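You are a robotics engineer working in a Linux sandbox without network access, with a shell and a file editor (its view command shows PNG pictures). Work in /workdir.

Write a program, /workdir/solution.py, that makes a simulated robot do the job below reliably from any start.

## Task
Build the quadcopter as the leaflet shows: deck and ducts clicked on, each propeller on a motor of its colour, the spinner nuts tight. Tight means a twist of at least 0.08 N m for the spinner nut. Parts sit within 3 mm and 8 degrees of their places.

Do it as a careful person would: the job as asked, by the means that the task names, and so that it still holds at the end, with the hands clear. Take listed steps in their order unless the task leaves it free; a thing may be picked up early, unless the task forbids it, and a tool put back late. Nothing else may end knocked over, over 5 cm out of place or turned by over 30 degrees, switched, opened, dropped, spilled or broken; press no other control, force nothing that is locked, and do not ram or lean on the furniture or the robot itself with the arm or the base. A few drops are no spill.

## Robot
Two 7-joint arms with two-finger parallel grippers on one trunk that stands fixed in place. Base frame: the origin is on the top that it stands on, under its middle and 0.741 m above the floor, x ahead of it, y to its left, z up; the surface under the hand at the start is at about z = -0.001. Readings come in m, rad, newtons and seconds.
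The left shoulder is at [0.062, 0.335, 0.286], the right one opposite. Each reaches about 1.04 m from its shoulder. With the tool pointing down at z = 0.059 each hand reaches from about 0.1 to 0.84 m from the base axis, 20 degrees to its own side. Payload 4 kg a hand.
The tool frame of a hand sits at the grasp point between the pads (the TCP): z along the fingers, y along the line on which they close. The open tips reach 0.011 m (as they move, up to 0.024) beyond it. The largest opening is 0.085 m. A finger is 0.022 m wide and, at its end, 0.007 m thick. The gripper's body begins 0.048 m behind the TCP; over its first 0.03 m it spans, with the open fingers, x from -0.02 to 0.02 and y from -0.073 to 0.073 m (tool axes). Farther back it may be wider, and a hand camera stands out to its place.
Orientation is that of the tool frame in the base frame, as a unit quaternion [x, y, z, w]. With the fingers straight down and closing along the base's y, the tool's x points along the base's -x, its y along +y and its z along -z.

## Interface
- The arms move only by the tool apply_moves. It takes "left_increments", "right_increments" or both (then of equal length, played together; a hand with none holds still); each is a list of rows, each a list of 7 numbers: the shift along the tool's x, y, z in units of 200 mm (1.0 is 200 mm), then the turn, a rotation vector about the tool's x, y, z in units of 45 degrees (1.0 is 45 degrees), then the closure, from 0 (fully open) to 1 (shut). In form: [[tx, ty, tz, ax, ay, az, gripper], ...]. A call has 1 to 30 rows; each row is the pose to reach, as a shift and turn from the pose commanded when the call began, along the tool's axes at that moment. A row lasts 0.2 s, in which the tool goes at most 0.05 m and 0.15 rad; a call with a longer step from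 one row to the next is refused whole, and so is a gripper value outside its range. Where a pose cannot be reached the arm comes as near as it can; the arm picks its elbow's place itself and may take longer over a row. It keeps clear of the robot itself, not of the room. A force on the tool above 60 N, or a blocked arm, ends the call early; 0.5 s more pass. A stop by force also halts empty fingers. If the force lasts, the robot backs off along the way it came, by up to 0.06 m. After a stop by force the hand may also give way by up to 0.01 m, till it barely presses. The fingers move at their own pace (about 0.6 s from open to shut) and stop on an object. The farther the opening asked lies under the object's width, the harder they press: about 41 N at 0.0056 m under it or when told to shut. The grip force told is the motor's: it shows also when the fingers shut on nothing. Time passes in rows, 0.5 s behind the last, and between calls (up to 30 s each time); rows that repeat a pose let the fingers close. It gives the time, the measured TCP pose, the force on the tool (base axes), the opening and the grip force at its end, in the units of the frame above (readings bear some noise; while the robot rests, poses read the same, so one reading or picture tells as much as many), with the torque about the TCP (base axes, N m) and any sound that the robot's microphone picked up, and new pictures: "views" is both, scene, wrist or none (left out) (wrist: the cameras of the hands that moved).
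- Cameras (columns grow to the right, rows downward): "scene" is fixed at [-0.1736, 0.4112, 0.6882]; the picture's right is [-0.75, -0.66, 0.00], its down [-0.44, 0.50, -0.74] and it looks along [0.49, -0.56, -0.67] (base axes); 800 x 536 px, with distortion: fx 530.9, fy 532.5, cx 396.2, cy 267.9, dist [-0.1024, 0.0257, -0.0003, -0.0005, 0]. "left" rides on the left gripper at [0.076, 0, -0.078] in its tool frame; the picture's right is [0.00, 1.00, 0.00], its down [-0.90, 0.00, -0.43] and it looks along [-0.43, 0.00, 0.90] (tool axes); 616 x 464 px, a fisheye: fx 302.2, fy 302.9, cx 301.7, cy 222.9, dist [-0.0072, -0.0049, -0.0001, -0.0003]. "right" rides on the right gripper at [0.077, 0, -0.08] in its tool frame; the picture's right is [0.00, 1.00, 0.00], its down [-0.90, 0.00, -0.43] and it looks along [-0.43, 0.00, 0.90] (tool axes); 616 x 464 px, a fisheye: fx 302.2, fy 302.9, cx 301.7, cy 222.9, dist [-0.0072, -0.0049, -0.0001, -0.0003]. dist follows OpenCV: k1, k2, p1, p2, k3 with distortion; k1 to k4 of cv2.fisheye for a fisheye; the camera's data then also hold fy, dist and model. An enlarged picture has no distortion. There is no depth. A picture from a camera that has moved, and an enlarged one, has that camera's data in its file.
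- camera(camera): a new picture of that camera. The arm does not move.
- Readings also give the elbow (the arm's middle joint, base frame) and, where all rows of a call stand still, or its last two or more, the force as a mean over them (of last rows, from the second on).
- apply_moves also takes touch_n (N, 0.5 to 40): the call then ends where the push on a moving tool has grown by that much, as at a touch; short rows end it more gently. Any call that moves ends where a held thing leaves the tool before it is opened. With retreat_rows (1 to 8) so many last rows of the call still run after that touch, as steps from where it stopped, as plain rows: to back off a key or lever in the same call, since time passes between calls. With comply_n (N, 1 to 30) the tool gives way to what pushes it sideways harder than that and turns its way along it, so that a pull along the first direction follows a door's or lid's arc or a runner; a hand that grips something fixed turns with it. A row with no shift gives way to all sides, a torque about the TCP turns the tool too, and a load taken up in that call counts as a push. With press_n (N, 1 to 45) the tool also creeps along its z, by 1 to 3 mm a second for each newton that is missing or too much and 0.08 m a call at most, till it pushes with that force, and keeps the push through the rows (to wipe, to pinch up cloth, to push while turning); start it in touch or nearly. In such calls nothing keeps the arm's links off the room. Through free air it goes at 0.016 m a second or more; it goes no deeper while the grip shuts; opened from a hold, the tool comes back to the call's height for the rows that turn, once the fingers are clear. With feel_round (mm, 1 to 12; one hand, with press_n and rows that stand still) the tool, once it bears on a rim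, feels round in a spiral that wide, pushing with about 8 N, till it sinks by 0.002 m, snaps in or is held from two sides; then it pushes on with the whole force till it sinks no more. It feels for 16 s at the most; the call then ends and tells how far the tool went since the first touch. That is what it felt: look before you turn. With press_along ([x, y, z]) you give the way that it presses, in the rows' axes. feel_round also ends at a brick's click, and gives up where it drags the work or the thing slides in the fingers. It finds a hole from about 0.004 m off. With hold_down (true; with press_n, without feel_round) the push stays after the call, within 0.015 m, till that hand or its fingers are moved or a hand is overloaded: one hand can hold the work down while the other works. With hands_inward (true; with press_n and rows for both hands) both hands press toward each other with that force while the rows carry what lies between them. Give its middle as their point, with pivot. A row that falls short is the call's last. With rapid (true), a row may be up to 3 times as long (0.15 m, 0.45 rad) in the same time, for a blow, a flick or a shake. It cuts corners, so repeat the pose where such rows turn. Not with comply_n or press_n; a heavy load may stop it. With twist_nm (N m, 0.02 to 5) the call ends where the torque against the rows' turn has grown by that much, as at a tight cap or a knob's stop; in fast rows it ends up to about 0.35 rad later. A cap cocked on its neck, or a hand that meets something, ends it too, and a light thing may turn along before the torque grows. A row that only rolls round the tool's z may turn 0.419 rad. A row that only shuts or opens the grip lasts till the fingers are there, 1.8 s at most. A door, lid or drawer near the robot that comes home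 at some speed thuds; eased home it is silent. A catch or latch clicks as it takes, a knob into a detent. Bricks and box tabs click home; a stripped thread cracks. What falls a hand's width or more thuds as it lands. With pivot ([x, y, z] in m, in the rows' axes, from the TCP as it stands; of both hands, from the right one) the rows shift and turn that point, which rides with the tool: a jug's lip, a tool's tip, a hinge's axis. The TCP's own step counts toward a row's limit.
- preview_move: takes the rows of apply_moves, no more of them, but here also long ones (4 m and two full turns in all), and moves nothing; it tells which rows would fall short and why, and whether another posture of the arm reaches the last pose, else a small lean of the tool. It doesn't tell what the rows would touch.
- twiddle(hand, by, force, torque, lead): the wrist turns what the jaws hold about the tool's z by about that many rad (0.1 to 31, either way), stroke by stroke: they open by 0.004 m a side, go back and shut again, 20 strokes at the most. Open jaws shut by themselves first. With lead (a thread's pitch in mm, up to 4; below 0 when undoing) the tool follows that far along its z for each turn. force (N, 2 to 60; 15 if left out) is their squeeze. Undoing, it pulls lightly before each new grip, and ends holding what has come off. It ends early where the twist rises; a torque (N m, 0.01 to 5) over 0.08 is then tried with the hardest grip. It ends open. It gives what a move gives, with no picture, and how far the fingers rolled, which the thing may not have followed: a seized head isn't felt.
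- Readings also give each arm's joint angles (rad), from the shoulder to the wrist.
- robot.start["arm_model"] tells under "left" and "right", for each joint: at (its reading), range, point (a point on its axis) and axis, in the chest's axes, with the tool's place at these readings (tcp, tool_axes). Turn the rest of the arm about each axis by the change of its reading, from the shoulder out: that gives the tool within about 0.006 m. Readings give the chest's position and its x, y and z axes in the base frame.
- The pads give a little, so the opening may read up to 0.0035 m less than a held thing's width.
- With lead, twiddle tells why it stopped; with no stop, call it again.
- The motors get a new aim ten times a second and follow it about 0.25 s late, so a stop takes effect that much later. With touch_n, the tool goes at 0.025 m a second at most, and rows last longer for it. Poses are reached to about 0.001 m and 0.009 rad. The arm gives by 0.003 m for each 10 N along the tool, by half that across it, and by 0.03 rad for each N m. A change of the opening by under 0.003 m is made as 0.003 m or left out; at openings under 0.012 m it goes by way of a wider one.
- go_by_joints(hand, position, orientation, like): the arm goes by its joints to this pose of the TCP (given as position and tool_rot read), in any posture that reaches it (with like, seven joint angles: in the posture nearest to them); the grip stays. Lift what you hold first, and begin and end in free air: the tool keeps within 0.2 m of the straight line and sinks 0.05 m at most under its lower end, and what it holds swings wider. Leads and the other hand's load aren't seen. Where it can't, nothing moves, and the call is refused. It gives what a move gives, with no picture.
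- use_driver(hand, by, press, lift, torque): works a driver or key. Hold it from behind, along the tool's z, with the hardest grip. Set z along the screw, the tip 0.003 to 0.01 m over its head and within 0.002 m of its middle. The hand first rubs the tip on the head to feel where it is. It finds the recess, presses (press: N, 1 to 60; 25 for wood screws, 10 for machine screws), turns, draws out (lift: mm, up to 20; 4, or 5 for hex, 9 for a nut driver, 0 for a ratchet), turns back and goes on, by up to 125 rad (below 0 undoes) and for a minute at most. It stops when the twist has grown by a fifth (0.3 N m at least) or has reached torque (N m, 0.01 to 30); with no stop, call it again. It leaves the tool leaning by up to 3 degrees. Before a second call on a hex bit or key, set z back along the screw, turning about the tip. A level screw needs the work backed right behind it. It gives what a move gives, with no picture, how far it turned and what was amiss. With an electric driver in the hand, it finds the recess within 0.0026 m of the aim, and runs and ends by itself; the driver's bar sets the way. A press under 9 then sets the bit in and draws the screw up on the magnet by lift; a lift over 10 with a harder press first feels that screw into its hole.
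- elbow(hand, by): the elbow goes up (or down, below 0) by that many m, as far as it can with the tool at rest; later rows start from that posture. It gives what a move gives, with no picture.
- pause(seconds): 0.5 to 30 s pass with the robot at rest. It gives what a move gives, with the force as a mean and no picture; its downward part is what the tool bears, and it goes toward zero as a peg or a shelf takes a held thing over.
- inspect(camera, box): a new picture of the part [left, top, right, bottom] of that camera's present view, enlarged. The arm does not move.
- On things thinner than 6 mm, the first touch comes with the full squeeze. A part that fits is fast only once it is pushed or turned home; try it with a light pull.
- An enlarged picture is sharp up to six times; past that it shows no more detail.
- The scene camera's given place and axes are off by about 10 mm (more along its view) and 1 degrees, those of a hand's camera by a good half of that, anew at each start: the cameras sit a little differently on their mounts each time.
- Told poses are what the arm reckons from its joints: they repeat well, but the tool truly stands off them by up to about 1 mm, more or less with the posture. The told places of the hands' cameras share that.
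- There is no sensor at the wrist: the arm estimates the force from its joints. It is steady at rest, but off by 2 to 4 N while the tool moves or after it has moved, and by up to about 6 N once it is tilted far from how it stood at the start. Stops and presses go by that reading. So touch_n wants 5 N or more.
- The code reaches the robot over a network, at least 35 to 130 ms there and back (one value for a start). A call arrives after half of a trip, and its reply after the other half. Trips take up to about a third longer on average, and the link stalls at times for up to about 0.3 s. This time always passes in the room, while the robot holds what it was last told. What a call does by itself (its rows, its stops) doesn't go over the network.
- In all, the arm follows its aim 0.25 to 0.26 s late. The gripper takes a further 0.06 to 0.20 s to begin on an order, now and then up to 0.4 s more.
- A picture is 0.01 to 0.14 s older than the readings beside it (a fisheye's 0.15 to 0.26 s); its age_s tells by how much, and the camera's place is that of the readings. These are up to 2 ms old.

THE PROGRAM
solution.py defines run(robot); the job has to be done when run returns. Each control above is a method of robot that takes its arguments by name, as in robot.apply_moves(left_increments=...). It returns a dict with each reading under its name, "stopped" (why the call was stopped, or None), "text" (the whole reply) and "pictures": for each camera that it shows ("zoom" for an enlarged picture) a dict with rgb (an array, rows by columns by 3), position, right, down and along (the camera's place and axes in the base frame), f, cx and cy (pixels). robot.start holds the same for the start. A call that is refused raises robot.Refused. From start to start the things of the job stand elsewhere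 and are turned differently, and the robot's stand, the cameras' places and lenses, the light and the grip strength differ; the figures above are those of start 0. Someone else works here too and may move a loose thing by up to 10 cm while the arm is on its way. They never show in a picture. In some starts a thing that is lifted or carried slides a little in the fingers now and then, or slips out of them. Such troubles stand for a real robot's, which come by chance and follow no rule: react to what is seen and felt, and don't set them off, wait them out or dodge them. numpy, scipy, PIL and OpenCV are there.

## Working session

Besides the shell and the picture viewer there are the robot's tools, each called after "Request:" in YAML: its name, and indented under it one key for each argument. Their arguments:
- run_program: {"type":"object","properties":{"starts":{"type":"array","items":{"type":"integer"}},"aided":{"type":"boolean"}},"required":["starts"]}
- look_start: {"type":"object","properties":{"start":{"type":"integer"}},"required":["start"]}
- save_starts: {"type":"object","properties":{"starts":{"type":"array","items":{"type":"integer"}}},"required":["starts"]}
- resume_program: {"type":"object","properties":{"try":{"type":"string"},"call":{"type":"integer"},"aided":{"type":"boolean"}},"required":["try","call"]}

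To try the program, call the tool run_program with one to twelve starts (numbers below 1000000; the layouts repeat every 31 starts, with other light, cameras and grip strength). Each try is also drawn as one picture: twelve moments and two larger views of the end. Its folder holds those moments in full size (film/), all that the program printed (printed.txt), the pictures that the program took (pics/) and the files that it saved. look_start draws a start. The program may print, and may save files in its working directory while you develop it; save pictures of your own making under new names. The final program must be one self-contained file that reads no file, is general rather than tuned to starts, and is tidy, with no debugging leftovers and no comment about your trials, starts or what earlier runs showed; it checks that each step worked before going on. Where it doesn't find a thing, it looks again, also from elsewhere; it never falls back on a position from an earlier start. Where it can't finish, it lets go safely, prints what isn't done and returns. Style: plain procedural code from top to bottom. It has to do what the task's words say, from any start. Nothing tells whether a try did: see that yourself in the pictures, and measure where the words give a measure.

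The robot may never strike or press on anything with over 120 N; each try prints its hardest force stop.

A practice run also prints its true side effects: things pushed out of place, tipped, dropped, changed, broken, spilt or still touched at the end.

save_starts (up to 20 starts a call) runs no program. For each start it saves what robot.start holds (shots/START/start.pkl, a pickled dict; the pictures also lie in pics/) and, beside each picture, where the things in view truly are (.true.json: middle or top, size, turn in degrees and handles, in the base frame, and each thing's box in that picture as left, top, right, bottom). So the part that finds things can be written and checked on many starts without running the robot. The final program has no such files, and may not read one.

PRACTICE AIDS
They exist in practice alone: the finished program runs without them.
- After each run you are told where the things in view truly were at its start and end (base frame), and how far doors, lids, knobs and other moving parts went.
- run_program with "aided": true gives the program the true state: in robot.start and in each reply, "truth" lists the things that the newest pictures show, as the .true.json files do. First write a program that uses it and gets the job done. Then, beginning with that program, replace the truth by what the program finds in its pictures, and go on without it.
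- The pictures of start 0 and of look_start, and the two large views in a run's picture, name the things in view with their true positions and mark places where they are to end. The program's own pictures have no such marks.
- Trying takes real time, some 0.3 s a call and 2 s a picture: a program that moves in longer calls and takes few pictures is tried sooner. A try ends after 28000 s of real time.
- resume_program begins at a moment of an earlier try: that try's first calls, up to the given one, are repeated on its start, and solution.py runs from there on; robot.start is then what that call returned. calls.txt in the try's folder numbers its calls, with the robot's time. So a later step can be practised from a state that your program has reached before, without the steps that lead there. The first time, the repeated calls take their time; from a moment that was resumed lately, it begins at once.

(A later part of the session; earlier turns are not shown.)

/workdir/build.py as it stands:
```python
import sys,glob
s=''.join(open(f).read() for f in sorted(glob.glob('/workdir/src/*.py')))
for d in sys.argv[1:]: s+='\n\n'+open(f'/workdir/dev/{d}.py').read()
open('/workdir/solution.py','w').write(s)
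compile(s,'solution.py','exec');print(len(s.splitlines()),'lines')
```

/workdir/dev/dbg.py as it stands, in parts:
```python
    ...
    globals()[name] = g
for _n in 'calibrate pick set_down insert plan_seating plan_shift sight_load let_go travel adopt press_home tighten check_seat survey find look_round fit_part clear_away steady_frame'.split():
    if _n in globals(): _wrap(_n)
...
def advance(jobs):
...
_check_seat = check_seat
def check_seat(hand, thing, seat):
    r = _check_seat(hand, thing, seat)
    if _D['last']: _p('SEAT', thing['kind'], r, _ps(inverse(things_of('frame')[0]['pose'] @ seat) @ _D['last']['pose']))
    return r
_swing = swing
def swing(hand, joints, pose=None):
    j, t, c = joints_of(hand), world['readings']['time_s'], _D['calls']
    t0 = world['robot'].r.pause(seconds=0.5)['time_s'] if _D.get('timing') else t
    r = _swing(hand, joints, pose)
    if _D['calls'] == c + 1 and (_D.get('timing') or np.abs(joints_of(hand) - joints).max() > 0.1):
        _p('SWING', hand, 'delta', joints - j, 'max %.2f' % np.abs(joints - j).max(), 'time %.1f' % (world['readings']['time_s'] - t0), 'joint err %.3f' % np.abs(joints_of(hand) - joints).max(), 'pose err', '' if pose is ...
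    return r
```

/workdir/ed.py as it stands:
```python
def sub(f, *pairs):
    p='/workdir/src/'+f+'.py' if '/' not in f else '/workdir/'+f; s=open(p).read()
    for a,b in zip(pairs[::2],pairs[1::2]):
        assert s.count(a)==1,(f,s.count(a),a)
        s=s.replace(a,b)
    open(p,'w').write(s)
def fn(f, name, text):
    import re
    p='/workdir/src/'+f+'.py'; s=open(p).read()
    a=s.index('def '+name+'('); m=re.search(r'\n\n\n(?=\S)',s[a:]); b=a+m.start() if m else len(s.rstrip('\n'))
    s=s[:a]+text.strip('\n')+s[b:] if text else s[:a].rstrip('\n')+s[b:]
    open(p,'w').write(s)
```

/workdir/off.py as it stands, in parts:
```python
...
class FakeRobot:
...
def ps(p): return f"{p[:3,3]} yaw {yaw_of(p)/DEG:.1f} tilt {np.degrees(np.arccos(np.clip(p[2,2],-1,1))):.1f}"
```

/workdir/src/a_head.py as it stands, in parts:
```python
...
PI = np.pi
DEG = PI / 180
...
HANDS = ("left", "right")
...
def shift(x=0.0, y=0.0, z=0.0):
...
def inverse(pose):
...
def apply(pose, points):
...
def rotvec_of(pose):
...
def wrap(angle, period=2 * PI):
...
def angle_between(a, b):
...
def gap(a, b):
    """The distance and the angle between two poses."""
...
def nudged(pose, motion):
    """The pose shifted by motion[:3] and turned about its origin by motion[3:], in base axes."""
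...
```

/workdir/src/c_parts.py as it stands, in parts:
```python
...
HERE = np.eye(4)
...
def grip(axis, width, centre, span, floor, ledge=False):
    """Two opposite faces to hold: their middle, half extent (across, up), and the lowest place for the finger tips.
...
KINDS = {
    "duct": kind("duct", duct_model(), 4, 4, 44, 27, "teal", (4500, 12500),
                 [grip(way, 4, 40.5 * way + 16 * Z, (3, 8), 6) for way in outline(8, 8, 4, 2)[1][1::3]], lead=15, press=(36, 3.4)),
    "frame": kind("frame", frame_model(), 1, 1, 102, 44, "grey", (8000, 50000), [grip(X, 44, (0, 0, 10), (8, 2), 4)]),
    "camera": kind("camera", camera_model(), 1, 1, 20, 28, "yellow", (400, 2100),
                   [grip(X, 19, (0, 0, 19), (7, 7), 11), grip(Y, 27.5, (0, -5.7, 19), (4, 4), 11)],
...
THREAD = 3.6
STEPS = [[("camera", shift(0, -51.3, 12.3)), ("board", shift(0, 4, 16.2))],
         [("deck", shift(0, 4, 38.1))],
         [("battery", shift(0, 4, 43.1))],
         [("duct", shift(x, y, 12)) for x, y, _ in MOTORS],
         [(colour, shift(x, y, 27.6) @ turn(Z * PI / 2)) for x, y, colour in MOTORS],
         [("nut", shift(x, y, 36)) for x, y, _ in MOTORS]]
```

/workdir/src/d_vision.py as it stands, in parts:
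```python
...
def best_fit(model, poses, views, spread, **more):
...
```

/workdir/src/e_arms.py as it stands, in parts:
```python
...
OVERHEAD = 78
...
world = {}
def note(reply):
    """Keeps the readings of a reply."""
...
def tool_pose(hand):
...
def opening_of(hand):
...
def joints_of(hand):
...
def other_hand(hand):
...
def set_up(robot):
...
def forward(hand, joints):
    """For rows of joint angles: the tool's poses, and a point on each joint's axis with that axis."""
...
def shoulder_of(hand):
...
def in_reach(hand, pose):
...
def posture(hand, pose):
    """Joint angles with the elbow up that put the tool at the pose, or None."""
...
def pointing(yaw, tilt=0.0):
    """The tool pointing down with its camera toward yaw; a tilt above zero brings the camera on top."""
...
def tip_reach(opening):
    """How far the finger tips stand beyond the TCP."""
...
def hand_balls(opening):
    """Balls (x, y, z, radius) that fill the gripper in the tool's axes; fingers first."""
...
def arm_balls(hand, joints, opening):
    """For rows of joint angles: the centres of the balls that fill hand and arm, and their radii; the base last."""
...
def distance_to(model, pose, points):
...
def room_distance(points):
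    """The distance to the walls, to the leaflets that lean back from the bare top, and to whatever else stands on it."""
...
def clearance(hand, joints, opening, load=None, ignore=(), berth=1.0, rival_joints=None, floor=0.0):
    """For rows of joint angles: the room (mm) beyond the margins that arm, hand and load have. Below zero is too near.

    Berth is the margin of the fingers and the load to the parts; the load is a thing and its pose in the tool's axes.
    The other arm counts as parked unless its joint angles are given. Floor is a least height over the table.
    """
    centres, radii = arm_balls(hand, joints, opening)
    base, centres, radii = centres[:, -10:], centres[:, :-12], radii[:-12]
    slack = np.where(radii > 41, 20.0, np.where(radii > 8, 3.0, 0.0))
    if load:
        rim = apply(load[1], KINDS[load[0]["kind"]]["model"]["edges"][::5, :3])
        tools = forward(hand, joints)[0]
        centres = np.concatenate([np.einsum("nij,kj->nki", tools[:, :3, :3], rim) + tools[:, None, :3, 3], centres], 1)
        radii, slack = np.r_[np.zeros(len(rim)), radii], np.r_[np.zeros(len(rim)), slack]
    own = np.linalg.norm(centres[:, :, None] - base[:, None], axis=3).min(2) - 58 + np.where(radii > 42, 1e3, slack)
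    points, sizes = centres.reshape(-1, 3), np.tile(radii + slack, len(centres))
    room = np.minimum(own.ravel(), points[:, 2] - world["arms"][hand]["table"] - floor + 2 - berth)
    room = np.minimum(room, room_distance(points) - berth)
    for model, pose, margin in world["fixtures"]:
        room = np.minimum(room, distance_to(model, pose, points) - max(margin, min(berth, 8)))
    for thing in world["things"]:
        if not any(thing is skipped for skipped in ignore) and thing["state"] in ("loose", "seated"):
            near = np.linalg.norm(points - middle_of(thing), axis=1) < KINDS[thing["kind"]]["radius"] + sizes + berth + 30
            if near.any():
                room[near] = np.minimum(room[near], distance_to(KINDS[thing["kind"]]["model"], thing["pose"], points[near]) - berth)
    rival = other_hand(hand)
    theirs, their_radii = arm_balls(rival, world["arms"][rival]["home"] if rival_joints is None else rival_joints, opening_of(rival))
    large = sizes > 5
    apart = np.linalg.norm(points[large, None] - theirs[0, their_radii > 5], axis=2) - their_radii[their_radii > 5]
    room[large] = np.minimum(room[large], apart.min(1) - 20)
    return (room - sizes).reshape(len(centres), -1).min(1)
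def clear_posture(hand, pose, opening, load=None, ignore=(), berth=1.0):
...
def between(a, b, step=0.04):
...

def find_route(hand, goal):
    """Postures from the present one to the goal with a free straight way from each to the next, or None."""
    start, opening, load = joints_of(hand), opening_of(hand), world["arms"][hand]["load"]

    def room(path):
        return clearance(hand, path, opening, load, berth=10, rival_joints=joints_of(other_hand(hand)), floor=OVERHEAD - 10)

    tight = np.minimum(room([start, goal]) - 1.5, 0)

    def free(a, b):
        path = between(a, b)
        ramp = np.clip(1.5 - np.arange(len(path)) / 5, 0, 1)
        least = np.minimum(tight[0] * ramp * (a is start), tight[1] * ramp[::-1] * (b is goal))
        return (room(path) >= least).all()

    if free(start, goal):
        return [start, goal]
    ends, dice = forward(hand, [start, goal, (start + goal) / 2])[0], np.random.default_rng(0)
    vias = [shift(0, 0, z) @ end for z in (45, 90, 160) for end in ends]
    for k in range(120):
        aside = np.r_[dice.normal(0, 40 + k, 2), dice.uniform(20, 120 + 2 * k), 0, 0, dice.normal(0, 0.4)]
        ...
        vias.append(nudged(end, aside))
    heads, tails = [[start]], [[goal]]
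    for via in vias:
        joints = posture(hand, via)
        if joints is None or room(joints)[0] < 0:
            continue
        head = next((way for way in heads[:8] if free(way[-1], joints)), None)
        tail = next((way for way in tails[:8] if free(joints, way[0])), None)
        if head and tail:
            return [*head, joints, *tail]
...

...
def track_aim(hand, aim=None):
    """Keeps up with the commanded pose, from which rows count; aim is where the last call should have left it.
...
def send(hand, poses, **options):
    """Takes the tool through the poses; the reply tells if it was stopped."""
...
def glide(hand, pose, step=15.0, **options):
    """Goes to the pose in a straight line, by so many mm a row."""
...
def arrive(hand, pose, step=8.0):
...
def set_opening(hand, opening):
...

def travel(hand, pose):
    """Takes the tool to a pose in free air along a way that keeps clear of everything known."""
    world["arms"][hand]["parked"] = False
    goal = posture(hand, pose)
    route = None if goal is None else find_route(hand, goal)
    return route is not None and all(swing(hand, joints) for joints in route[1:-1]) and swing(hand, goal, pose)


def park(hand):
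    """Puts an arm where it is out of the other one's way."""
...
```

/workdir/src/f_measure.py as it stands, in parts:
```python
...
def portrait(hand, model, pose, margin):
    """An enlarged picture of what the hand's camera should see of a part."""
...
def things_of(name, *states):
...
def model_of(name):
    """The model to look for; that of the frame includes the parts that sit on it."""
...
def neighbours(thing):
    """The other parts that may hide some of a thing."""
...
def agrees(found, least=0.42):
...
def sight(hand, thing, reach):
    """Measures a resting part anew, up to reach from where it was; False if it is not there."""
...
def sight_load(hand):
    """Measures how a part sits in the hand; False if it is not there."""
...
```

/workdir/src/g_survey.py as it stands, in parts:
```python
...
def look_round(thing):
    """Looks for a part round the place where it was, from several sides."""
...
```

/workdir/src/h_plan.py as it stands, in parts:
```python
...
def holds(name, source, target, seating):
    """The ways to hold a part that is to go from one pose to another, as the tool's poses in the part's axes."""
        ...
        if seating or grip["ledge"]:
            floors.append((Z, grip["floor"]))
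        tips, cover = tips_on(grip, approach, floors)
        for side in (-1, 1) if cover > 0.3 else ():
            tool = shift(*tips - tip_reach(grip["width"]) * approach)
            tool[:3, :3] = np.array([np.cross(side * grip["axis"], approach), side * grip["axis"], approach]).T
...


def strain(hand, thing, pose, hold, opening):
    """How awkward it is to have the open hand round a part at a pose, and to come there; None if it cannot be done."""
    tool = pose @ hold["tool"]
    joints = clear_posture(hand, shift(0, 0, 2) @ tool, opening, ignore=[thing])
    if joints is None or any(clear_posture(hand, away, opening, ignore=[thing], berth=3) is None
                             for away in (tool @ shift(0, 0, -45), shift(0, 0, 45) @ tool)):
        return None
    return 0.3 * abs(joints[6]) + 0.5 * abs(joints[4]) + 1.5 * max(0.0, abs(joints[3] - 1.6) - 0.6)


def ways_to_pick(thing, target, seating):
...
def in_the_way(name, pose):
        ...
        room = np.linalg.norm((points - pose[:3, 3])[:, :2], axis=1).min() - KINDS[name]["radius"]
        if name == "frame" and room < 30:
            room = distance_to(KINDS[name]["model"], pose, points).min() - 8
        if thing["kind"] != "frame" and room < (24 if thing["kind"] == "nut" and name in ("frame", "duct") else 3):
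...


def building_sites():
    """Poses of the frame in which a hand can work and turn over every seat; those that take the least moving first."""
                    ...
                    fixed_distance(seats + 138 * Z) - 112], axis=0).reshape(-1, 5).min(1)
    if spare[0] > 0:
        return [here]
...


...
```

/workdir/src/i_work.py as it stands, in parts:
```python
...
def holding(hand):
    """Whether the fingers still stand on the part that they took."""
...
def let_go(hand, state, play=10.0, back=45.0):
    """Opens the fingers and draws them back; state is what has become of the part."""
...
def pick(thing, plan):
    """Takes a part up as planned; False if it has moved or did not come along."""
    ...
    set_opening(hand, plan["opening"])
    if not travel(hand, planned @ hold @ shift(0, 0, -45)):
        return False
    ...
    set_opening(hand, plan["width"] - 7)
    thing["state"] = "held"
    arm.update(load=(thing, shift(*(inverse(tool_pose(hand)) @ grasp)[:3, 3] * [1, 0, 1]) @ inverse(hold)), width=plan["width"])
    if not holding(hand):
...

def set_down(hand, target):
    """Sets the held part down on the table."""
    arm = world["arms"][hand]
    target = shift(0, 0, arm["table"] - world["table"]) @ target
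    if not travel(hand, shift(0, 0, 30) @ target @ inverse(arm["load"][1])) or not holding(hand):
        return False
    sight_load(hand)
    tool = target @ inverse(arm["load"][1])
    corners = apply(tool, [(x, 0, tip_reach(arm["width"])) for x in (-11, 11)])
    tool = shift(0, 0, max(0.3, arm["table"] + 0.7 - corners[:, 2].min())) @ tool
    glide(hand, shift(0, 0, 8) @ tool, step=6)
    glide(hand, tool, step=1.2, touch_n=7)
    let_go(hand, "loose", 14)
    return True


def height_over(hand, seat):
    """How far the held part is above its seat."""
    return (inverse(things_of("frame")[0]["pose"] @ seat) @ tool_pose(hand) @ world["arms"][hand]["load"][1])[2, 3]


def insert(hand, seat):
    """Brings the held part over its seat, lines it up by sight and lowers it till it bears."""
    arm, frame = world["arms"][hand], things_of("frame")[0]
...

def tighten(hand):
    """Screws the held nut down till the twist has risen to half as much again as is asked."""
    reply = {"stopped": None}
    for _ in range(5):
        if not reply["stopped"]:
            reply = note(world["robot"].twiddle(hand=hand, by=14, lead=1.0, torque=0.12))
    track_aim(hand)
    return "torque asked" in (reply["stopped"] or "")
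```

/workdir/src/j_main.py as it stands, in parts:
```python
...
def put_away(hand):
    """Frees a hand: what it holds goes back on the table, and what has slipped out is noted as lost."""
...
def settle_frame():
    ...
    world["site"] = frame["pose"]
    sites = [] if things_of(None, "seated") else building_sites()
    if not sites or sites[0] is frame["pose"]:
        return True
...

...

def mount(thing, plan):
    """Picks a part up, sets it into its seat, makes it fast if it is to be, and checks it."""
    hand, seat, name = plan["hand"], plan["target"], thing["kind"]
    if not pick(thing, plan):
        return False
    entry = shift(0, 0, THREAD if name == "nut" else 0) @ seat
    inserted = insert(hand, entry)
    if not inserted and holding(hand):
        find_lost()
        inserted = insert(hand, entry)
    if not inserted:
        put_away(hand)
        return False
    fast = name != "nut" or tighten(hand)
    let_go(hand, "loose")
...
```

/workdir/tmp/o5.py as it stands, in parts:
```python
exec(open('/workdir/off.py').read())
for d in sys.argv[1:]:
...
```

```bash
cd /workdir && grep -h "SEAT" runs/017_start[0237]/log.txt | sed 's/^ *//' | cut -c1-90 | grep "duct\|deck" | paste - - | head -24; grep -h "press_n" runs/017_start[0237]/log.txt | grep -i "snap\|click" | sed "s/.*press_n': \([0-9]*\).*/\1/" | tr '\n' ' '; grep -h "twiddle" runs/017_start3/log.txt | cut -c1-330
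```

```text
SEAT deck True [-0.1   0.19  1.6 ] yaw -0.1 tilt 0.3	SEAT deck True [ 0.02 -0.03  0.16] yaw -0.1 tilt 0.3
SEAT duct True [-0.63 -0.25  1.44] yaw 0.6 tilt 0.2	SEAT duct True [-0.46 -0.26  0.02] yaw 0.8 tilt 0.2
SEAT duct True [-0.41 -0.09  0.81] yaw 2.5 tilt 0.2	SEAT duct True [ 0.09 -0.18 -0.06] yaw 2.4 tilt 0.2
SEAT duct True [0.42 0.07 1.05] yaw 0.4 tilt 0.1	SEAT duct True [-0.04  0.46 -0.14] yaw 0.4 tilt 0.1
SEAT duct True [-0.33 -0.04  0.68] yaw 0.6 tilt 0.2	SEAT duct True [ 0.21 -0.15 -0.29] yaw 0.6 tilt 0.1
SEAT deck True [-0.45 -0.11  1.63] yaw -0.1 tilt 0.3	SEAT deck True [ 0.05 -0.2   0.16] yaw -0.0 tilt 0.4
SEAT duct True [-0.08  0.35  1.21] yaw -0.3 tilt 0.1	SEAT duct True [ 0.05  0.15 -0.22] yaw -0.3 tilt 0.1
SEAT duct True [-0.27  0.11  0.83] yaw 0.2 tilt 0.3	SEAT duct True [-0.18  0.47  0.22] yaw 0.2 tilt 0.2
SEAT duct True [-0.38 -0.3   1.34] yaw 0.3 tilt 0.1	SEAT duct True [-0.32 -0.2   0.13] yaw 0.2 tilt 0.2
SEAT duct True [0.03 0.11 1.26] yaw -0.2 tilt 0.1	SEAT duct True [-0.37 -0.39  0.19] yaw -0.2 tilt 0.2
SEAT deck True [0.35 0.24 1.63] yaw -0.1 tilt 0.1	SEAT deck True [-0.06  0.04 -0.17] yaw 0.0 tilt 0.1
SEAT duct True [ 0.17 -0.47  1.19] yaw -0.4 tilt 0.1	SEAT duct True [-0.28 -0.2  -0.15] yaw -1.0 tilt 0.0
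SEAT duct True [-0.34 -0.21  1.16] yaw -0.2 tilt 0.2	SEAT duct True [-0.36 -0.07  0.08] yaw 2.2 tilt 0.0
SEAT duct True [0.04 0.2  1.04] yaw 0.0 tilt 0.2	SEAT duct True [-0.11  0.15  0.05] yaw 0.4 tilt 0.1
SEAT duct True [-0.52 -0.21  1.26] yaw 0.6 tilt 0.1	SEAT duct True [ 0.05 -0.09 -0.69] yaw 0.6 tilt 0.4
SEAT deck True [-0.27 -0.23  1.48] yaw 0.1 tilt 0.2	SEAT deck True [ 0.07 -0.02  0.03] yaw -0.0 tilt 0.3
SEAT duct True [-0.68 -0.16  1.49] yaw 0.4 tilt 0.2	SEAT duct True [-0.1   0.03 -0.21] yaw 0.4 tilt 0.2
SEAT duct True [-0.75  0.42  1.46] yaw -0.2 tilt 0.3	SEAT duct True [-0.18  0.41  0.05] yaw -0.2 tilt 0.2
36 27 27 36 27 27 27 27 27 27 27 27 27 18 18 27 27 18     #732 twiddle {'hand': 'right', 'by': 14, 'lead': 1.0, 'torque': 0.12} pos [428.8 -92.5  65.2] F [-0.9, -1.2, -0.7] M [0.18, 0.12, 0.17] open 0.0248 0.1  ['head pan, tilt: [-0.009, 1.033]', 'stops so far: 1, the hardest at 60 N', 'fingers rolled: 13.998', 'strokes: 5']
    #733 twiddle {'hand': 'right', 'by': 14, 'lead': 1.0, 'torque': 0.12} pos [429.6 -93.1  62.6] F [-0.4, 1.0, -1.2] M [-0.13, 0.02, -0.01] open 0.0243 0.0  ['head pan, tilt: [-0.009, 1.033]', 'stops so far: 1, the hardest at 60 N', 'fingers rolled: 13.998', 'strokes: 6']
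    #734 twiddle {'hand': 'right', 'by': 14, 'lead': 1.0, 'torque': 0.12} pos [429.  -92.7  60.8] F [-1.3, -0.7, -1.2] M [-0.01, -0.15, -0.08] open 0.0243 0.0 STOP ['head pan, tilt: [-0.009, 1.033]', 'stops so far: 1, the hardest at 60 N', 'fingers rolled: 9.774', 'strokes: 6', 'stopped: the twist at the wrist rose to the torque
```

```bash
cd /workdir && grep -h "twiddle" runs/017_start3/log.txt | tail -1 | cut -c250-600; python3 - <<'E'
exec(open('/workdir/ed.py').read())
sub('i_work','''    thing["state"] = "held"
''','''    thing.update(state="held", source=thing["pose"])
''')
fn('i_work','set_down','''
def set_down(hand, target):
    """Sets the held part down on the table; False if it cannot get there or the place is taken."""
    arm = world["arms"][hand]
    target = shift(0, 0, arm["table"] - world["table"]) @ target
    if not travel(hand, shift(0, 0, 36) @ target @ inverse(arm["load"][1])) or not holding(hand):
        return False
    sight_load(hand)
    tool = target @ inverse(arm["load"][1])
    corners = apply(tool, [(x, 0, tip_reach(arm["width"])) for x in (-11, 11)])
    tool = shift(0, 0, max(0.3, arm["table"] + 0.7 - corners[:, 2].min())) @ tool
    if clear_posture(hand, shift(0, 0, 6) @ tool, opening_of(hand)) is None:
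        return False
    glide(hand, shift(0, 0, 32) @ tool, step=6)
    if not glide(hand, shift(0, 0, 6) @ tool, step=4, touch_n=8)["stopped"]:
        glide(hand, tool, step=1.2, touch_n=7)
    if gap(tool_pose(hand), tool)[0] > 5 or not holding(hand):
        world["taken"].append(target[:3, 3])
        glide(hand, shift(0, 0, 45) @ tool, step=6)
        return False
    let_go(hand, "loose", 14)
    return True
''')
fn('i_work','insert','''
def sight_frame(hand, reach):
    frame = things_of("frame")[0]
    if frame["state"] != "lost" and not sight(hand, frame, reach):
        frame["state"] = "lost"
    return frame["state"] != "lost"


def insert(hand, seat):
    """Brings the held part over its seat, lines it up by sight and lowers it; False if it does not go in."""
    arm, frame = world["arms"][hand], things_of("frame")[0]
    lead, hover = KINDS[arm["load"][0]["kind"]]["lead"], max(45, OVERHEAD - seat[2, 3])

    def aim(height):
        return frame["pose"] @ shift(0, 0, height) @ seat @ inverse(arm["load"][1])

    def line_up(reach):
        return (holding(hand) and sight_load(hand) and sight_frame(hand, reach)
                and clear_posture(hand, aim(6), opening_of(hand), berth=0) is not None and arrive(hand, aim(lead + 2 + reach / 3)))

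    if frame["state"] == "lost" or not travel(hand, aim(hover)):
        return False
    top, world["snapped"] = tool_pose(hand)[2, 3], False
    if line_up(10) and line_up(3):
        send(hand, [aim(height) for height in np.arange(lead + 2, -1.1, -1.0)], touch_n=12)
        for force in (12, 20, 0):
            if not sight_frame(hand, 3):
                break
            sight_load(hand)
            if height_over(hand, seat) < 2.4:
                return True
            if force and holding(hand):
                send(hand, [arm["aim"]] * 2, press_n=force, feel_round=force / 6, press_along=(-arm["aim"][2, :3]).tolist())
    glide(hand, shift(0, 0, top - tool_pose(hand)[2, 3]) @ tool_pose(hand), step=4)
    return False
''')
fn('i_work','press_home','''
def press_home(hand, name, seat):
    """Presses with the finger tips on a part that lies on its seat, harder and harder, till it snaps in."""
    arm, frame, (opening, level) = world["arms"][hand], things_of("frame")[0], KINDS[name]["press"]
    stands = [seat @ shift(0, 0, level + tip_reach(opening) + 4.5) @ pointing(k * PI / 2) for k in range(4)]
    stands = [stand for stand in stands if clear_posture(hand, frame["pose"] @ shift(0, 0, 3) @ stand, opening) is not None]
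    if not stands:
        return False
    stand = min(stands, key=lambda pose: gap(frame["pose"] @ pose, tool_pose(hand))[1])
    set_opening(hand, opening)
    if not (travel(hand, frame["pose"] @ shift(0, 0, 40) @ stand) and sight_frame(hand, 6) and arrive(hand, frame["pose"] @ stand)):
        return False
    glide(hand, frame["pose"] @ shift(0, 0, -7) @ stand, step=1.5, touch_n=7)
    for force in (18, 27, 36, 45):
        if not world["snapped"]:
            send(hand, [arm["aim"]] * 6, press_n=force)
    for height in (6, 20, 45):
        glide(hand, frame["pose"] @ shift(0, 0, height) @ stand, step=8)
    return world["snapped"]
''')
fn('i_work','tighten','''
def tighten(hand):
    """Screws the nut between the fingers down till the twist has risen to half as much again as is asked."""
    arm, reply = world["arms"][hand], {"stopped": None}
    for _ in range(5):
        if not reply["stopped"]:
            reply = note(world["robot"].twiddle(hand=hand, by=14, lead=1.0, torque=0.12))
    arm["closure"] = 1 - (arm["width"] + 10) / 85.5
    track_aim(hand)
    return "torque asked" in (reply["stopped"] or "")
''')
fn('j_main','check_seat','''
def check_seat(hand, thing, seat):
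    """Measures a part that has been let go on the frame: its distance from its seat, or None if it is not over it."""
    frame, model = things_of("frame")[0], KINDS[thing["kind"]]["model"]
    if not sight_frame(hand, 8):
        return None
    thing["pose"] = place = frame["pose"] @ seat
    spread = (0.3, 0.3, 2, 0.3, 0.3, 5) if thing["kind"] == "nut" else (1, 1, 1 if KINDS[thing["kind"]]["press"] else 0.1, 2, 2, 5)
    starts = [shift(0, 0, z) @ place for z in (0, 3, 6)[:3 if thing["kind"] == "nut" else 1]]
    found = best_fit(model, starts, [portrait(hand, model, place, 8)], spread, others=neighbours(thing), reaches=(2, 1.5, 0.9, 0.55, 0.35))
    if agrees(found):
        thing["pose"] = found["pose"]
    elif not sight(hand, thing, 10):
        thing["state"] = "lost"
    distance, angle = gap(thing["pose"], place)
    aside = np.linalg.norm((thing["pose"] - place)[:2, 3])
    if KINDS[thing["kind"]]["symmetry"] > 4:
        angle = angle_between(thing["pose"][:3, 2], Z)
    return distance if thing["state"] != "lost" and aside < 2.5 and angle < 6 * DEG else None


def make_fast(hand, thing, seat):
    """Lets go of a part in its seat, presses it home or screws it down where that is asked, and checks it."""
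    name = thing["kind"]
    fast = tighten(hand) if name == "nut" else world["snapped"] or not KINDS[name]["press"]
    grasp = tool_pose(hand)
    let_go(hand, "loose")
    for _ in range(4):
        distance = check_seat(hand, thing, seat)
        if distance is None or fast and distance < 2.5:
            return distance is not None
        if name == "nut":
            fast = arrive(hand, grasp, 3) and tighten(hand)
            grasp = tool_pose(hand)
            glide(hand, shift(0, 0, 45) @ grasp, step=6)
        elif KINDS[name]["press"]:
            fast = press_home(hand, name, seat)
    return False
''')
fn('j_main','mount','''
def mount(thing, plan):
    """Picks a part up, sets it into its seat and makes it fast."""
    hand, seat = plan["hand"], plan["target"]
    for _ in range(3 if pick(thing, plan) else 0):
        if holding(hand) and insert(hand, shift(0, 0, THREAD if thing["kind"] == "nut" else 0) @ seat):
            if make_fast(hand, thing, seat):
                thing.update(state="seated", on_frame=seat, pose=things_of("frame")[0]["pose"] @ seat)
            break
        if holding(hand):
            look_round(things_of("frame")[0])
    put_away(hand)
    return thing["state"] == "seated"
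''')
E
```

```text
rolled: 9.774', 'strokes: 6', 'stopped: the twist at the wrist rose to the torque asked for']
```

```bash
cd /workdir && python3 - <<'E'
exec(open('/workdir/ed.py').read())
sub('i_work','''def insert(hand, seat):''','''def keep_to_frame(hand):
    """Measures the frame; if it has been moved, finds it and takes the hand back to where it stood over it."""
    frame, opening = things_of("frame")[0], opening_of(hand)
    stand = inverse(frame["pose"]) @ tool_pose(hand)
    for _ in range(3):
        if gap(frame["pose"] @ stand, tool_pose(hand))[0] < 4 and sight_frame(hand, 8):
            return True
        look_round(frame)
        if frame["state"] != "lost" and park(other_hand(hand)):
            set_opening(hand, opening)
            travel(hand, frame["pose"] @ stand)
    return False


def insert(hand, seat):''','''and sight_frame(hand, 6) and''','''and keep_to_frame(hand) and''')
sub('j_main','''    if not sight_frame(hand, 8):''','''    if not keep_to_frame(hand):''',
'''    name = thing["kind"]
    fast = tighten(hand) if name == "nut" else world["snapped"] or not KINDS[name]["press"]
    grasp = tool_pose(hand)
''','''    name, frame = thing["kind"], things_of("frame")[0]
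    fast = tighten(hand) if name == "nut" else world["snapped"] or not KINDS[name]["press"]
    grasp = inverse(frame["pose"]) @ tool_pose(hand)
''','''            fast = arrive(hand, grasp, 3) and tighten(hand)
            grasp = tool_pose(hand)
            glide(hand, shift(0, 0, 45) @ grasp, step=6)
''','''            fast = arrive(hand, frame["pose"] @ grasp, 3) and tighten(hand)
            grasp = inverse(frame["pose"]) @ tool_pose(hand)
            glide(hand, shift(0, 0, 45) @ tool_pose(hand), step=6)
''','''    sites = [] if things_of(None, "seated") else building_sites()
''','''    sites = building_sites()
''')
sub('h_plan','''    if spare[0] > 0:''','''    if spare[0] > (-8 if things_of(None, "seated") else 0):''',
'''        if name == "frame" and room < 30:
            room = distance_to(KINDS[name]["model"], pose, points).min() - 8''','''        if name == "frame" and room < 60:
            room = distance_to(model_of(name), pose, points + 2 * Z).min() - 8''')
sub('e_arms','''        rim = apply(load[1], KINDS[load[0]["kind"]]["model"]["edges"][::5, :3])
''','''        rim = apply(load[1], model_of(load[0]["kind"])["edges"][::5, :3])
''','''    for thing in world["things"]:
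        if not any(thing is skipped for skipped in ignore) and thing["state"] in ("loose", "seated"):
''','''    whole = any(thing["kind"] == "frame" for thing in [*ignore, *(load or ())[:1]])
    for thing in things_of(None, "loose") + things_of(None, "seated") * (not whole):
        if not any(thing is skipped for skipped in ignore):
''')
E
cat > tmp/a3.py <<'E'
exec(open('/workdir/off.py').read())
set_up(FakeRobot(0))
fr=things_of('frame')[0]; fr.update(state='loose',pose=np.eye(4))
H=holds('frame',HERE,HERE,False)
def rep(tag):
    out=[]
    for h in H[:6]:
        r=[]
        for o in (44,52,60):
            b=hand_balls(o); r.append(min((distance_to(KINDS[t['kind']]['model'],t['pose'],apply(h['tool'],b[:,:3]))-b[:,3]).min() for t in things_of(None,'seated')))
        out.append(np.round(r,1))
    print(tag,*out)
for h in H[:6]: print(ps(h['tool']),h['cost'])
for st in STEPS:
    for n,seat in st:
        t=things_of(n,'lost')[0]; t.update(state='seated',on_frame=seat,pose=seat)
    rep(st[0][0])
E
python3 tmp/a3.py
```

```text
[ 0.   -0.   23.49] yaw -90.0 tilt 180.0 1.1459665254114654e-05
[ 0.   -0.   23.49] yaw 90.0 tilt 180.0 1.1459665254114654e-05
[ 0.    2.67 25.15] yaw -90.0 tilt 170.0 1.0000000000649867
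[ 0.    2.67 25.15] yaw 90.0 tilt 170.0 1.0000000000649867
[ 0.   -2.67 25.15] yaw -90.0 tilt 170.0 1.0000000000649867
[ 0.   -2.67 25.15] yaw 90.0 tilt 170.0 1.0000000000649867
camera [ 3.1  7.3 11. ] [ 3.1  7.3 11. ] [ 3.1  7.  11. ] [ 3.1  7.  11. ] [ 3.1  7.  11. ] [ 3.1  7.  11. ]
deck [1.8 5.1 9. ] [1.8 5.1 9. ] [1.  4.9 9. ] [1.  4.9 9. ] [1.  4.9 9. ] [1.  4.9 9. ]
battery [-7.1 -6.1 -4.8] [-7.1 -6.1 -4.8] [-6.4 -5.4 -4.2] [-6.4 -5.4 -4.2] [-6.4 -5.4 -4.2] [-6.4 -5.4 -4.2]
duct [-7.1 -6.1 -4.8] [-7.1 -6.1 -4.8] [-6.4 -5.4 -4.2] [-6.4 -5.4 -4.2] [-6.4 -5.4 -4.2] [-6.4 -5.4 -4.2]
orange [-7.1 -6.1 -4.8] [-7.1 -6.1 -4.8] [-6.4 -5.4 -4.2] [-6.4 -5.4 -4.2] [-6.4 -5.4 -4.2] [-6.4 -5.4 -4.2]
nut [-7.1 -6.1 -4.8] [-7.1 -6.1 -4.8] [-6.4 -5.4 -4.2] [-6.4 -5.4 -4.2] [-6.4 -5.4 -4.2] [-6.4 -5.4 -4.2]
```

```bash
cd /workdir && python3 - <<'E'
exec(open('/workdir/ed.py').read())
sub('h_plan','''            floors.append((Z, grip["floor"]))
''','''            floors.append((Z, grip["floor"]))
        if name == "frame" and things_of("battery", "seated"):
            floors.append((Z, 7))
''')
E
cat > dry.py <<'E'
exec(open('/workdir/off.py').read())
V='-v' in sys.argv
def setj(hand,j):
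    t=forward(hand,j)[0][0]; R=world['readings']
    R[hand+'_joint angles']=list(j); R[hand+'_position']=t[:3,3]/1000; R[hand+'_tool_rot']=Rotation.from_matrix(t[:3,:3]).as_quat()
    world['arms'][hand]['aim']=t
    c,r=arm_balls(hand,j,opening_of(hand)); d=(room_distance(c[0,:-12])-r[:-12]).min(); S['wall']=min(S['wall'],d)
def swing(hand,joints,pose=None):
    S['t']+=0.8+np.abs(joints-joints_of(hand)).max()/0.35; setj(hand,joints); return True
def send(hand,poses,**o):
    j=joints_of(hand); arm=world['arms'][hand]; S['t']+=0.6+0.2*len(poses)
    for pose in poses[::-3][::-1]:
        for _ in range(4):
            tool, points, axes = (v[0] for v in forward(hand, j))
            e = np.r_[(pose[:3, 3] - tool[:3, 3]) / 1000, rotvec_of(pose @ inverse(tool))]
            J = np.hstack([np.cross(axes, tool[:3, 3] - points) / 1000, axes]).T
            j=j+J.T@np.linalg.solve(J@J.T+1e-6*np.eye(6),e)
    world['readings'][hand+'_opening']=(arm['width']-1 if arm['load'] else 85.5*(1-arm['closure']))/1000
    setj(hand,j); world['snapped']=world['snapped'] or 'press_n' in o
    return {'stopped':None}
sight=lambda *a:True
sight_load=lambda *a:True
holding=lambda hand:bool(world['arms'][hand]['load'])
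def tighten(hand): S['t']+=150; return True
def check_seat(hand,thing,seat): thing['pose']=things_of('frame')[0]['pose']@seat; return 0.
survey=find_lost=lambda:None
look_round=lambda t:None
def wrapf(n):
    f=globals()[n]
    def g(*a,**k):
        t=time.time(); src=ps(a[0]['pose']) if isinstance(a[0],dict) else ''; r=f(*a,**k)
        if n=='travel':
            if not r: S['log'].append('!travel'); V and print('   travel FAILED',a[0],ps(a[1]))
        elif a[1] is not None:
            S['log'].append(('' if n=='mount' else n[0]+':')+a[0]['kind'][:4]+'.'+a[1]['hand'][0]+('' if r else '!'))
            V and print(n,a[0]['kind'],a[1]['hand'],src,'->',ps(a[1]['target']),'hold',ps(a[1]['tool']),r)
        return r
    globals()[n]=g
for n in ('mount','relocate','travel','shove'):
    if n in globals(): wrapf(n)
def load(d):
    world.clear(); world.update(pickle.load(open(f'{d}/world.pkl','rb'))); world.setdefault('taken',[])
    for t in world['things']: t.setdefault('faint',False)
    S.update(t=0,wall=1e3,log=[])
S={}
if __name__=='__main__':
  for d in [a for a in sys.argv[1:] if a[0]!='-']:
    load(d); t=time.time(); lost=[t_['kind'] for t_ in things_of(None,'lost')]
    missing=[]
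    for jobs in [list(s) for s in STEPS]:
        for _ in range(8+7*len(jobs)):
            n=len(S['log'])
            if jobs: advance(jobs)
            if len(S['log'])==n: break
        missing+=[(j[0],[t_['pose'][:2,3].round() for t_ in things_of(j[0],'loose')]) for j in jobs]
    print(d[-8:],'LOST' if lost else '',lost or '','MISSING' if missing else 'ok',missing or '','cpu %d robot %d wall %.0f'%(time.time()-t,S['t'],S['wall']),' '.join(l for l in S['log'] if V or ':' in l and 'r:nut' not in l or '!' in l),'nut moves',sum('r:nut' in l for l in S['log']),flush=True)
E
cat > dev/t6.py <<'E'
def build():
    survey(); return ['all']
E
python3 build.py dbg t6; timeout 550 python3 dry.py runs/017_start[02] 2>&1 | tail
```

```text
2085 lines
7_start0   MISSING [('nut', [array([415.,  80.]), array([505.,   2.])]), ('nut', [array([415.,  80.]), array([505.,   2.])])] cpu 78 robot 1086 wall 11 r:deck.r r:batt.l !travel nut.r! !travel nut.r! !travel nut.l! !travel nut.l! !travel nut.r! !travel nut.r! !travel nut.l! !travel nut.l! !travel nut.r! !travel nut.r! !travel nut.l! !travel nut.l! !travel nut.r! !travel nut.r! !travel nut.l! !travel nut.l! !travel nut.r! !travel nut.r! !travel nut.l! !travel nut.l! !travel nut.r! !travel nut.r! !travel nut.r! !travel nut.l! !travel nut.l! !travel nut.r! !travel nut.r! !travel nut.l! !travel nut.l! !travel nut.r! !travel nut.r! nut moves 3
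7_start2   MISSING [('nut', [array([ 562., -360.])])] cpu 18 robot 1233 wall 11 r:deck.l nut moves 5
```

```bash
cd /workdir && cat > tmp/a4.py <<'E'
__name__='x'; exec(open('/workdir/dry.py').read())
load('runs/017_start0')
_tr=travel
def travel(hand,pose):
    r=_tr(hand,pose)
    if not r:
        g=posture(hand,pose); o=opening_of(hand); L=world['arms'][hand]['load']
        print(hand,'from',ps(tool_pose(hand)),joints_of(hand),'to',ps(pose),g,o,bool(L), 'other',ps(tool_pose(other_hand(hand))))
        print(clearance(hand,[joints_of(hand),g],o,L,berth=10,floor=68),clearance(hand,[joints_of(hand),g],o,L,berth=10))
        for z in (45,90,160):
            j=posture(hand,shift(0,0,z)@tool_pose(hand))
            print(z,j, None if j is None else clearance(hand,between(joints_of(hand),j),o,L,berth=10,floor=68))
        sys.exit()
    return r
for jobs in [list(s) for s in STEPS]:
    for _ in range(20):
        if jobs: advance(jobs)
E
python3 tmp/a4.py
```

```text
right from [356.84  69.23  44.09] yaw 10.5 tilt 120.0 [ 1.44  1.   -0.04  2.15 -1.28 -1.08  0.  ] to [415.    80.    72.93] yaw 40.5 tilt 180.0 [ 0.86  0.79  0.    1.47  0.    0.88 -0.15] 32.3 False other [350.03 399.79 340.  ] yaw 17.2 tilt 180.0
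[-51.96 -25.82] [ 0.43 22.1 ]
45 [ 1.47  0.87 -0.01  2.17 -1.35 -1.03  0.11] [-51.96 -42.69 -33.56 -24.55 -15.68  -6.96]
90 None None
160 [ 1.48  0.55  0.02  2.16  1.58  0.98 -2.63] [ -51.96  -63.04  -72.96  -81.77  -89.54  -96.32 -102.19 -107.24 -111.54 -115.16 -118.17 -120.64 -122.61 -124.11 -125.16 -125.76 -125.9  -125.54 -124.63 -123.11 -120.91
 -117.94 -114.1  -109.3  -103.42  -97.84  -91.11  -82.78  -72.72  -60.8   -46.91  -30.99  -12.98    7.15   29.37   37.13   36.09   35.26]
```

```bash
cd /workdir && cat > tmp/a5.py <<'E'
exec(open('/workdir/off.py').read())
set_up(FakeRobot(0))
for h in HANDS:
    t,p,a=(v[0] for v in forward(h,np.array([0.3,.4,0,1.2,0,0,0])))
    print(a[4:]@t[:3,:3], a[0])
E
python3 tmp/a5.py
```

```text
[[-0. -0.  1.]
 [-0. -1. -0.]
 [-0. -0.  1.]] [ 0.  0. -1.]
[[-0. -0. -1.]
 [ 0. -1.  0.]
 [ 0. -0. -1.]] [0. 0. 1.]
```

```bash
cd /workdir && python3 - <<'E'
exec(open('/workdir/ed.py').read())
fn('e_arms','posture','''
def rough_postures(hand, pose):
    """The two postures with the elbow up that bring the tool near a pose, the one with the easier wrist first."""
    wrist = apply(pose, -309.5 * Z) - shoulder_of(hand)
    span, sense = np.linalg.norm(wrist), np.sign(world["arms"][hand]["axes"][0, 2])
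    lean = np.arccos(wrist[2] / span) - np.arccos((421 ** 2 + span ** 2 - 314 ** 2) / (2 * 421 * span))
    arm = [sense * np.arctan2(wrist[1], wrist[0]), lean, 0, np.arccos((span ** 2 - 421 ** 2 - 314 ** 2) / (2 * 421 * 314))]
    rest = inverse(forward(hand, arm + [0, 0, 0])[0][0]) @ pose
    rolls, pitch = -sense * np.arctan2([rest[1, 2], rest[2, 1]], [rest[0, 2], -rest[2, 0]]), np.arccos(np.clip(rest[2, 2], -1, 1))
    both = np.r_[arm, rolls[0], -pitch, rolls[1]], np.r_[arm, wrap(rolls[0] + PI), pitch, wrap(rolls[1] + PI)]
    return sorted(both, key=lambda joints: abs(joints[4]) - 0.5 * np.sign(joints[5]))


def posture(hand, pose, like=None):
    """Joint angles with the elbow up that put the tool at the pose, if asked like some given ones; or None."""
    if not in_reach(hand, pose):
        return None
    limits = world["arms"][hand]["range"] + np.outer([0.2, 0.05, 2.2, 0.04, 0.5, 0.06, 0.25], [1, -1])
    dislike = np.array([0, 0, 1, 0, 0.08, 0, 0])
    for joints in rough_postures(hand, pose) if like is None else [like]:
        if (np.abs(np.clip(joints, *limits.T) - joints) > 0.3).any():
            continue
        for _ in range(20):
            tool, points, axes = (value[0] for value in forward(hand, joints))
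            error = np.r_[(pose[:3, 3] - tool[:3, 3]) / 300, rotvec_of(pose @ inverse(tool))]
            jacobian = np.hstack([np.cross(axes, tool[:3, 3] - points) / 300, axes]).T
            step = np.linalg.solve(jacobian.T @ jacobian + 2e-4 * np.diag(dislike + 0.1), jacobian.T @ error - 2e-4 * dislike * joints)
            joints = joints + step * min(1, 0.5 / (np.abs(step).max() + 1e-9))
            if np.abs(step).max() < 0.004:
                break
        if (np.clip(joints, *limits.T) == joints).all() and np.linalg.norm(error) < 0.01:
            return joints
    return None
''')
fn('e_arms','clear_posture','''
def clear_posture(hand, pose, opening, load=None, ignore=(), berth=1.0, like=None):
    joints = posture(hand, pose, like)
    return joints if joints is not None and clearance(hand, joints, opening, load, ignore, berth)[0] >= 0 else None
''')
s=open('src/e_arms.py').read()
a=s.index('    ends, dice = forward'); b=s.index('        if joints is None or room(joints)')
s=s[:a]+'''    heads, tails = [[start]], [[goal]]
    for joints in detours(hand, start, goal):
'''+s[b:]
s=s.replace('''def find_route(''','''def detours(hand, start, goal):
    """Postures to try on the way from one posture to another: first straight above the ends, then ever farther off."""
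    ends, dice = (start, goal), np.random.default_rng(0)
    tools = forward(hand, ends)[0]
    for z, k in itertools.product((45, 90, 160), range(2)):
        yield posture(hand, shift(0, 0, z) @ tools[k], ends[k])
    for k in range(90):
        aside = np.r_[dice.normal(0, 40 + k, 2), dice.uniform(20, 120 + 2 * k), 0, 0, dice.normal(0, 0.4)]
        yield posture(hand, nudged(tools[k % 2], aside), ends[k % 2])
        yield start + (goal - start) * np.clip(dice.uniform(-0.3, 1.3, 7), 0, 1) - dice.uniform(0, 0.7) * np.eye(7)[1]


def find_route(''').replace("heads[:8]","heads[:4] + heads[4:][-6:]").replace("tails[:8]","tails[:4] + tails[4:][-6:]")
open('src/e_arms.py','w').write(s)
fn('h_plan','strain','''
def strain(hand, thing, pose, hold, opening):
    """How awkward it is to have the open hand round a part at a pose, and to come there; None if it cannot be done."""
    tool = pose @ hold["tool"]
    joints = clear_posture(hand, shift(0, 0, 2) @ tool, opening, ignore=[thing])
    if joints is None or any(clear_posture(hand, away, opening, ignore=[thing], berth=2, like=joints) is None
                             for away in (tool @ shift(0, 0, -45), shift(0, 0, 45) @ tool)):
        return None
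    return 0.3 * abs(joints[6]) + 0.5 * abs(joints[4]) + 1.5 * max(0.0, abs(joints[3] - 1.6) - 0.6) + 5 * max(0.0, 0.4 - abs(joints[5]))
''')
sub('e_arms','''def travel(hand, pose):
    """Takes the tool to a pose in free air along a way that keeps clear of everything known."""
    world["arms"][hand]["parked"] = False
    goal = posture(hand, pose)
''','''def travel(hand, pose, onward=None):
    """Takes the tool to a pose in free air, ready to glide onward, along a way that keeps clear of everything known."""
    world["arms"][hand]["parked"] = False
    goal = posture(hand, pose, None if onward is None else posture(hand, onward))
''')
sub('i_work','''travel(hand, planned @ hold @ shift(0, 0, -45))''','''travel(hand, planned @ hold @ shift(0, 0, -45), planned @ hold)''',
'''    if not travel(hand, shift(0, 0, 36) @ target @ inverse(arm["load"][1])) or not holding(hand):''','''    tool = target @ inverse(arm["load"][1])
    if not travel(hand, shift(0, 0, 36) @ tool, tool) or not holding(hand):''','travel(hand, aim(hover))','travel(hand, aim(hover), aim(0))',
'''opening_of(hand)) is None:
        return False
    glide(hand, shift(0, 0, 32)''','''opening_of(hand), berth=-2, like=joints_of(hand)) is None:
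        return False
    glide(hand, shift(0, 0, 32)''','''        return (holding(hand) and sight_load(hand) and sight_frame(hand, reach)
                and clear_posture(hand, aim(6), opening_of(hand), berth=0) is not None and arrive(hand, aim(lead + 2 + reach / 3)))''',
'''        return (holding(hand) and sight_load(hand) and sight_frame(hand, reach)
                and clear_posture(hand, aim(6), opening_of(hand), berth=-2, like=joints_of(hand)) is not None
                and arrive(hand, aim(lead + 2 + reach / 3)))''')
E
(timeout 550 python3 dry.py runs/017_start[013] & timeout 550 python3 dry.py runs/017_start[257]; wait) 2>&1 | cut -c1-600
```

```text
7_start0   ok  cpu 16 robot 1477 wall 8 r:deck.r r:batt.l nut moves 4
7_start2   MISSING [('nut', [array([ 562., -360.])])] cpu 16 robot 1259 wall 5 r:deck.l nut moves 5
7_start1   MISSING [('battery', [array([ 435., -469.])]), ('nut', [array([ 326., -475.]), array([  78., -452.]), array([ 538., -481.])]), ('nut', [array([ 326., -475.]), array([  78., -452.]), array([ 538., -481.])]), ('nut', [array([ 326., -475.]), array([  78., -452.]), array([ 538., -481.])])] cpu 13 robot 731 wall 1 r:boar.l nut moves 1
7_start5   MISSING [('deck', [array([  63., -476.])]), ('nut', [array([  63., -403.])])] cpu 20 robot 1363 wall 4 r:fram.l r:came.l r:duct.l nut moves 6
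7_start3   MISSING [('nut', [array([ 696., -280.])])] cpu 16 robot 1236 wall 12 r:fram.r r:deck.l nut moves 4
7_start7   MISSING [('nut', [array([ 457., -841.])])] cpu 31 robot 1551 wall 5 r:duct.l r:duct.l r:duct.l r:fram.r r:boar.r r:deck.r r:gree.r nut moves 6
```

```bash
cd /workdir && python3 build.py dbg t6
```

```text
2100 lines
```

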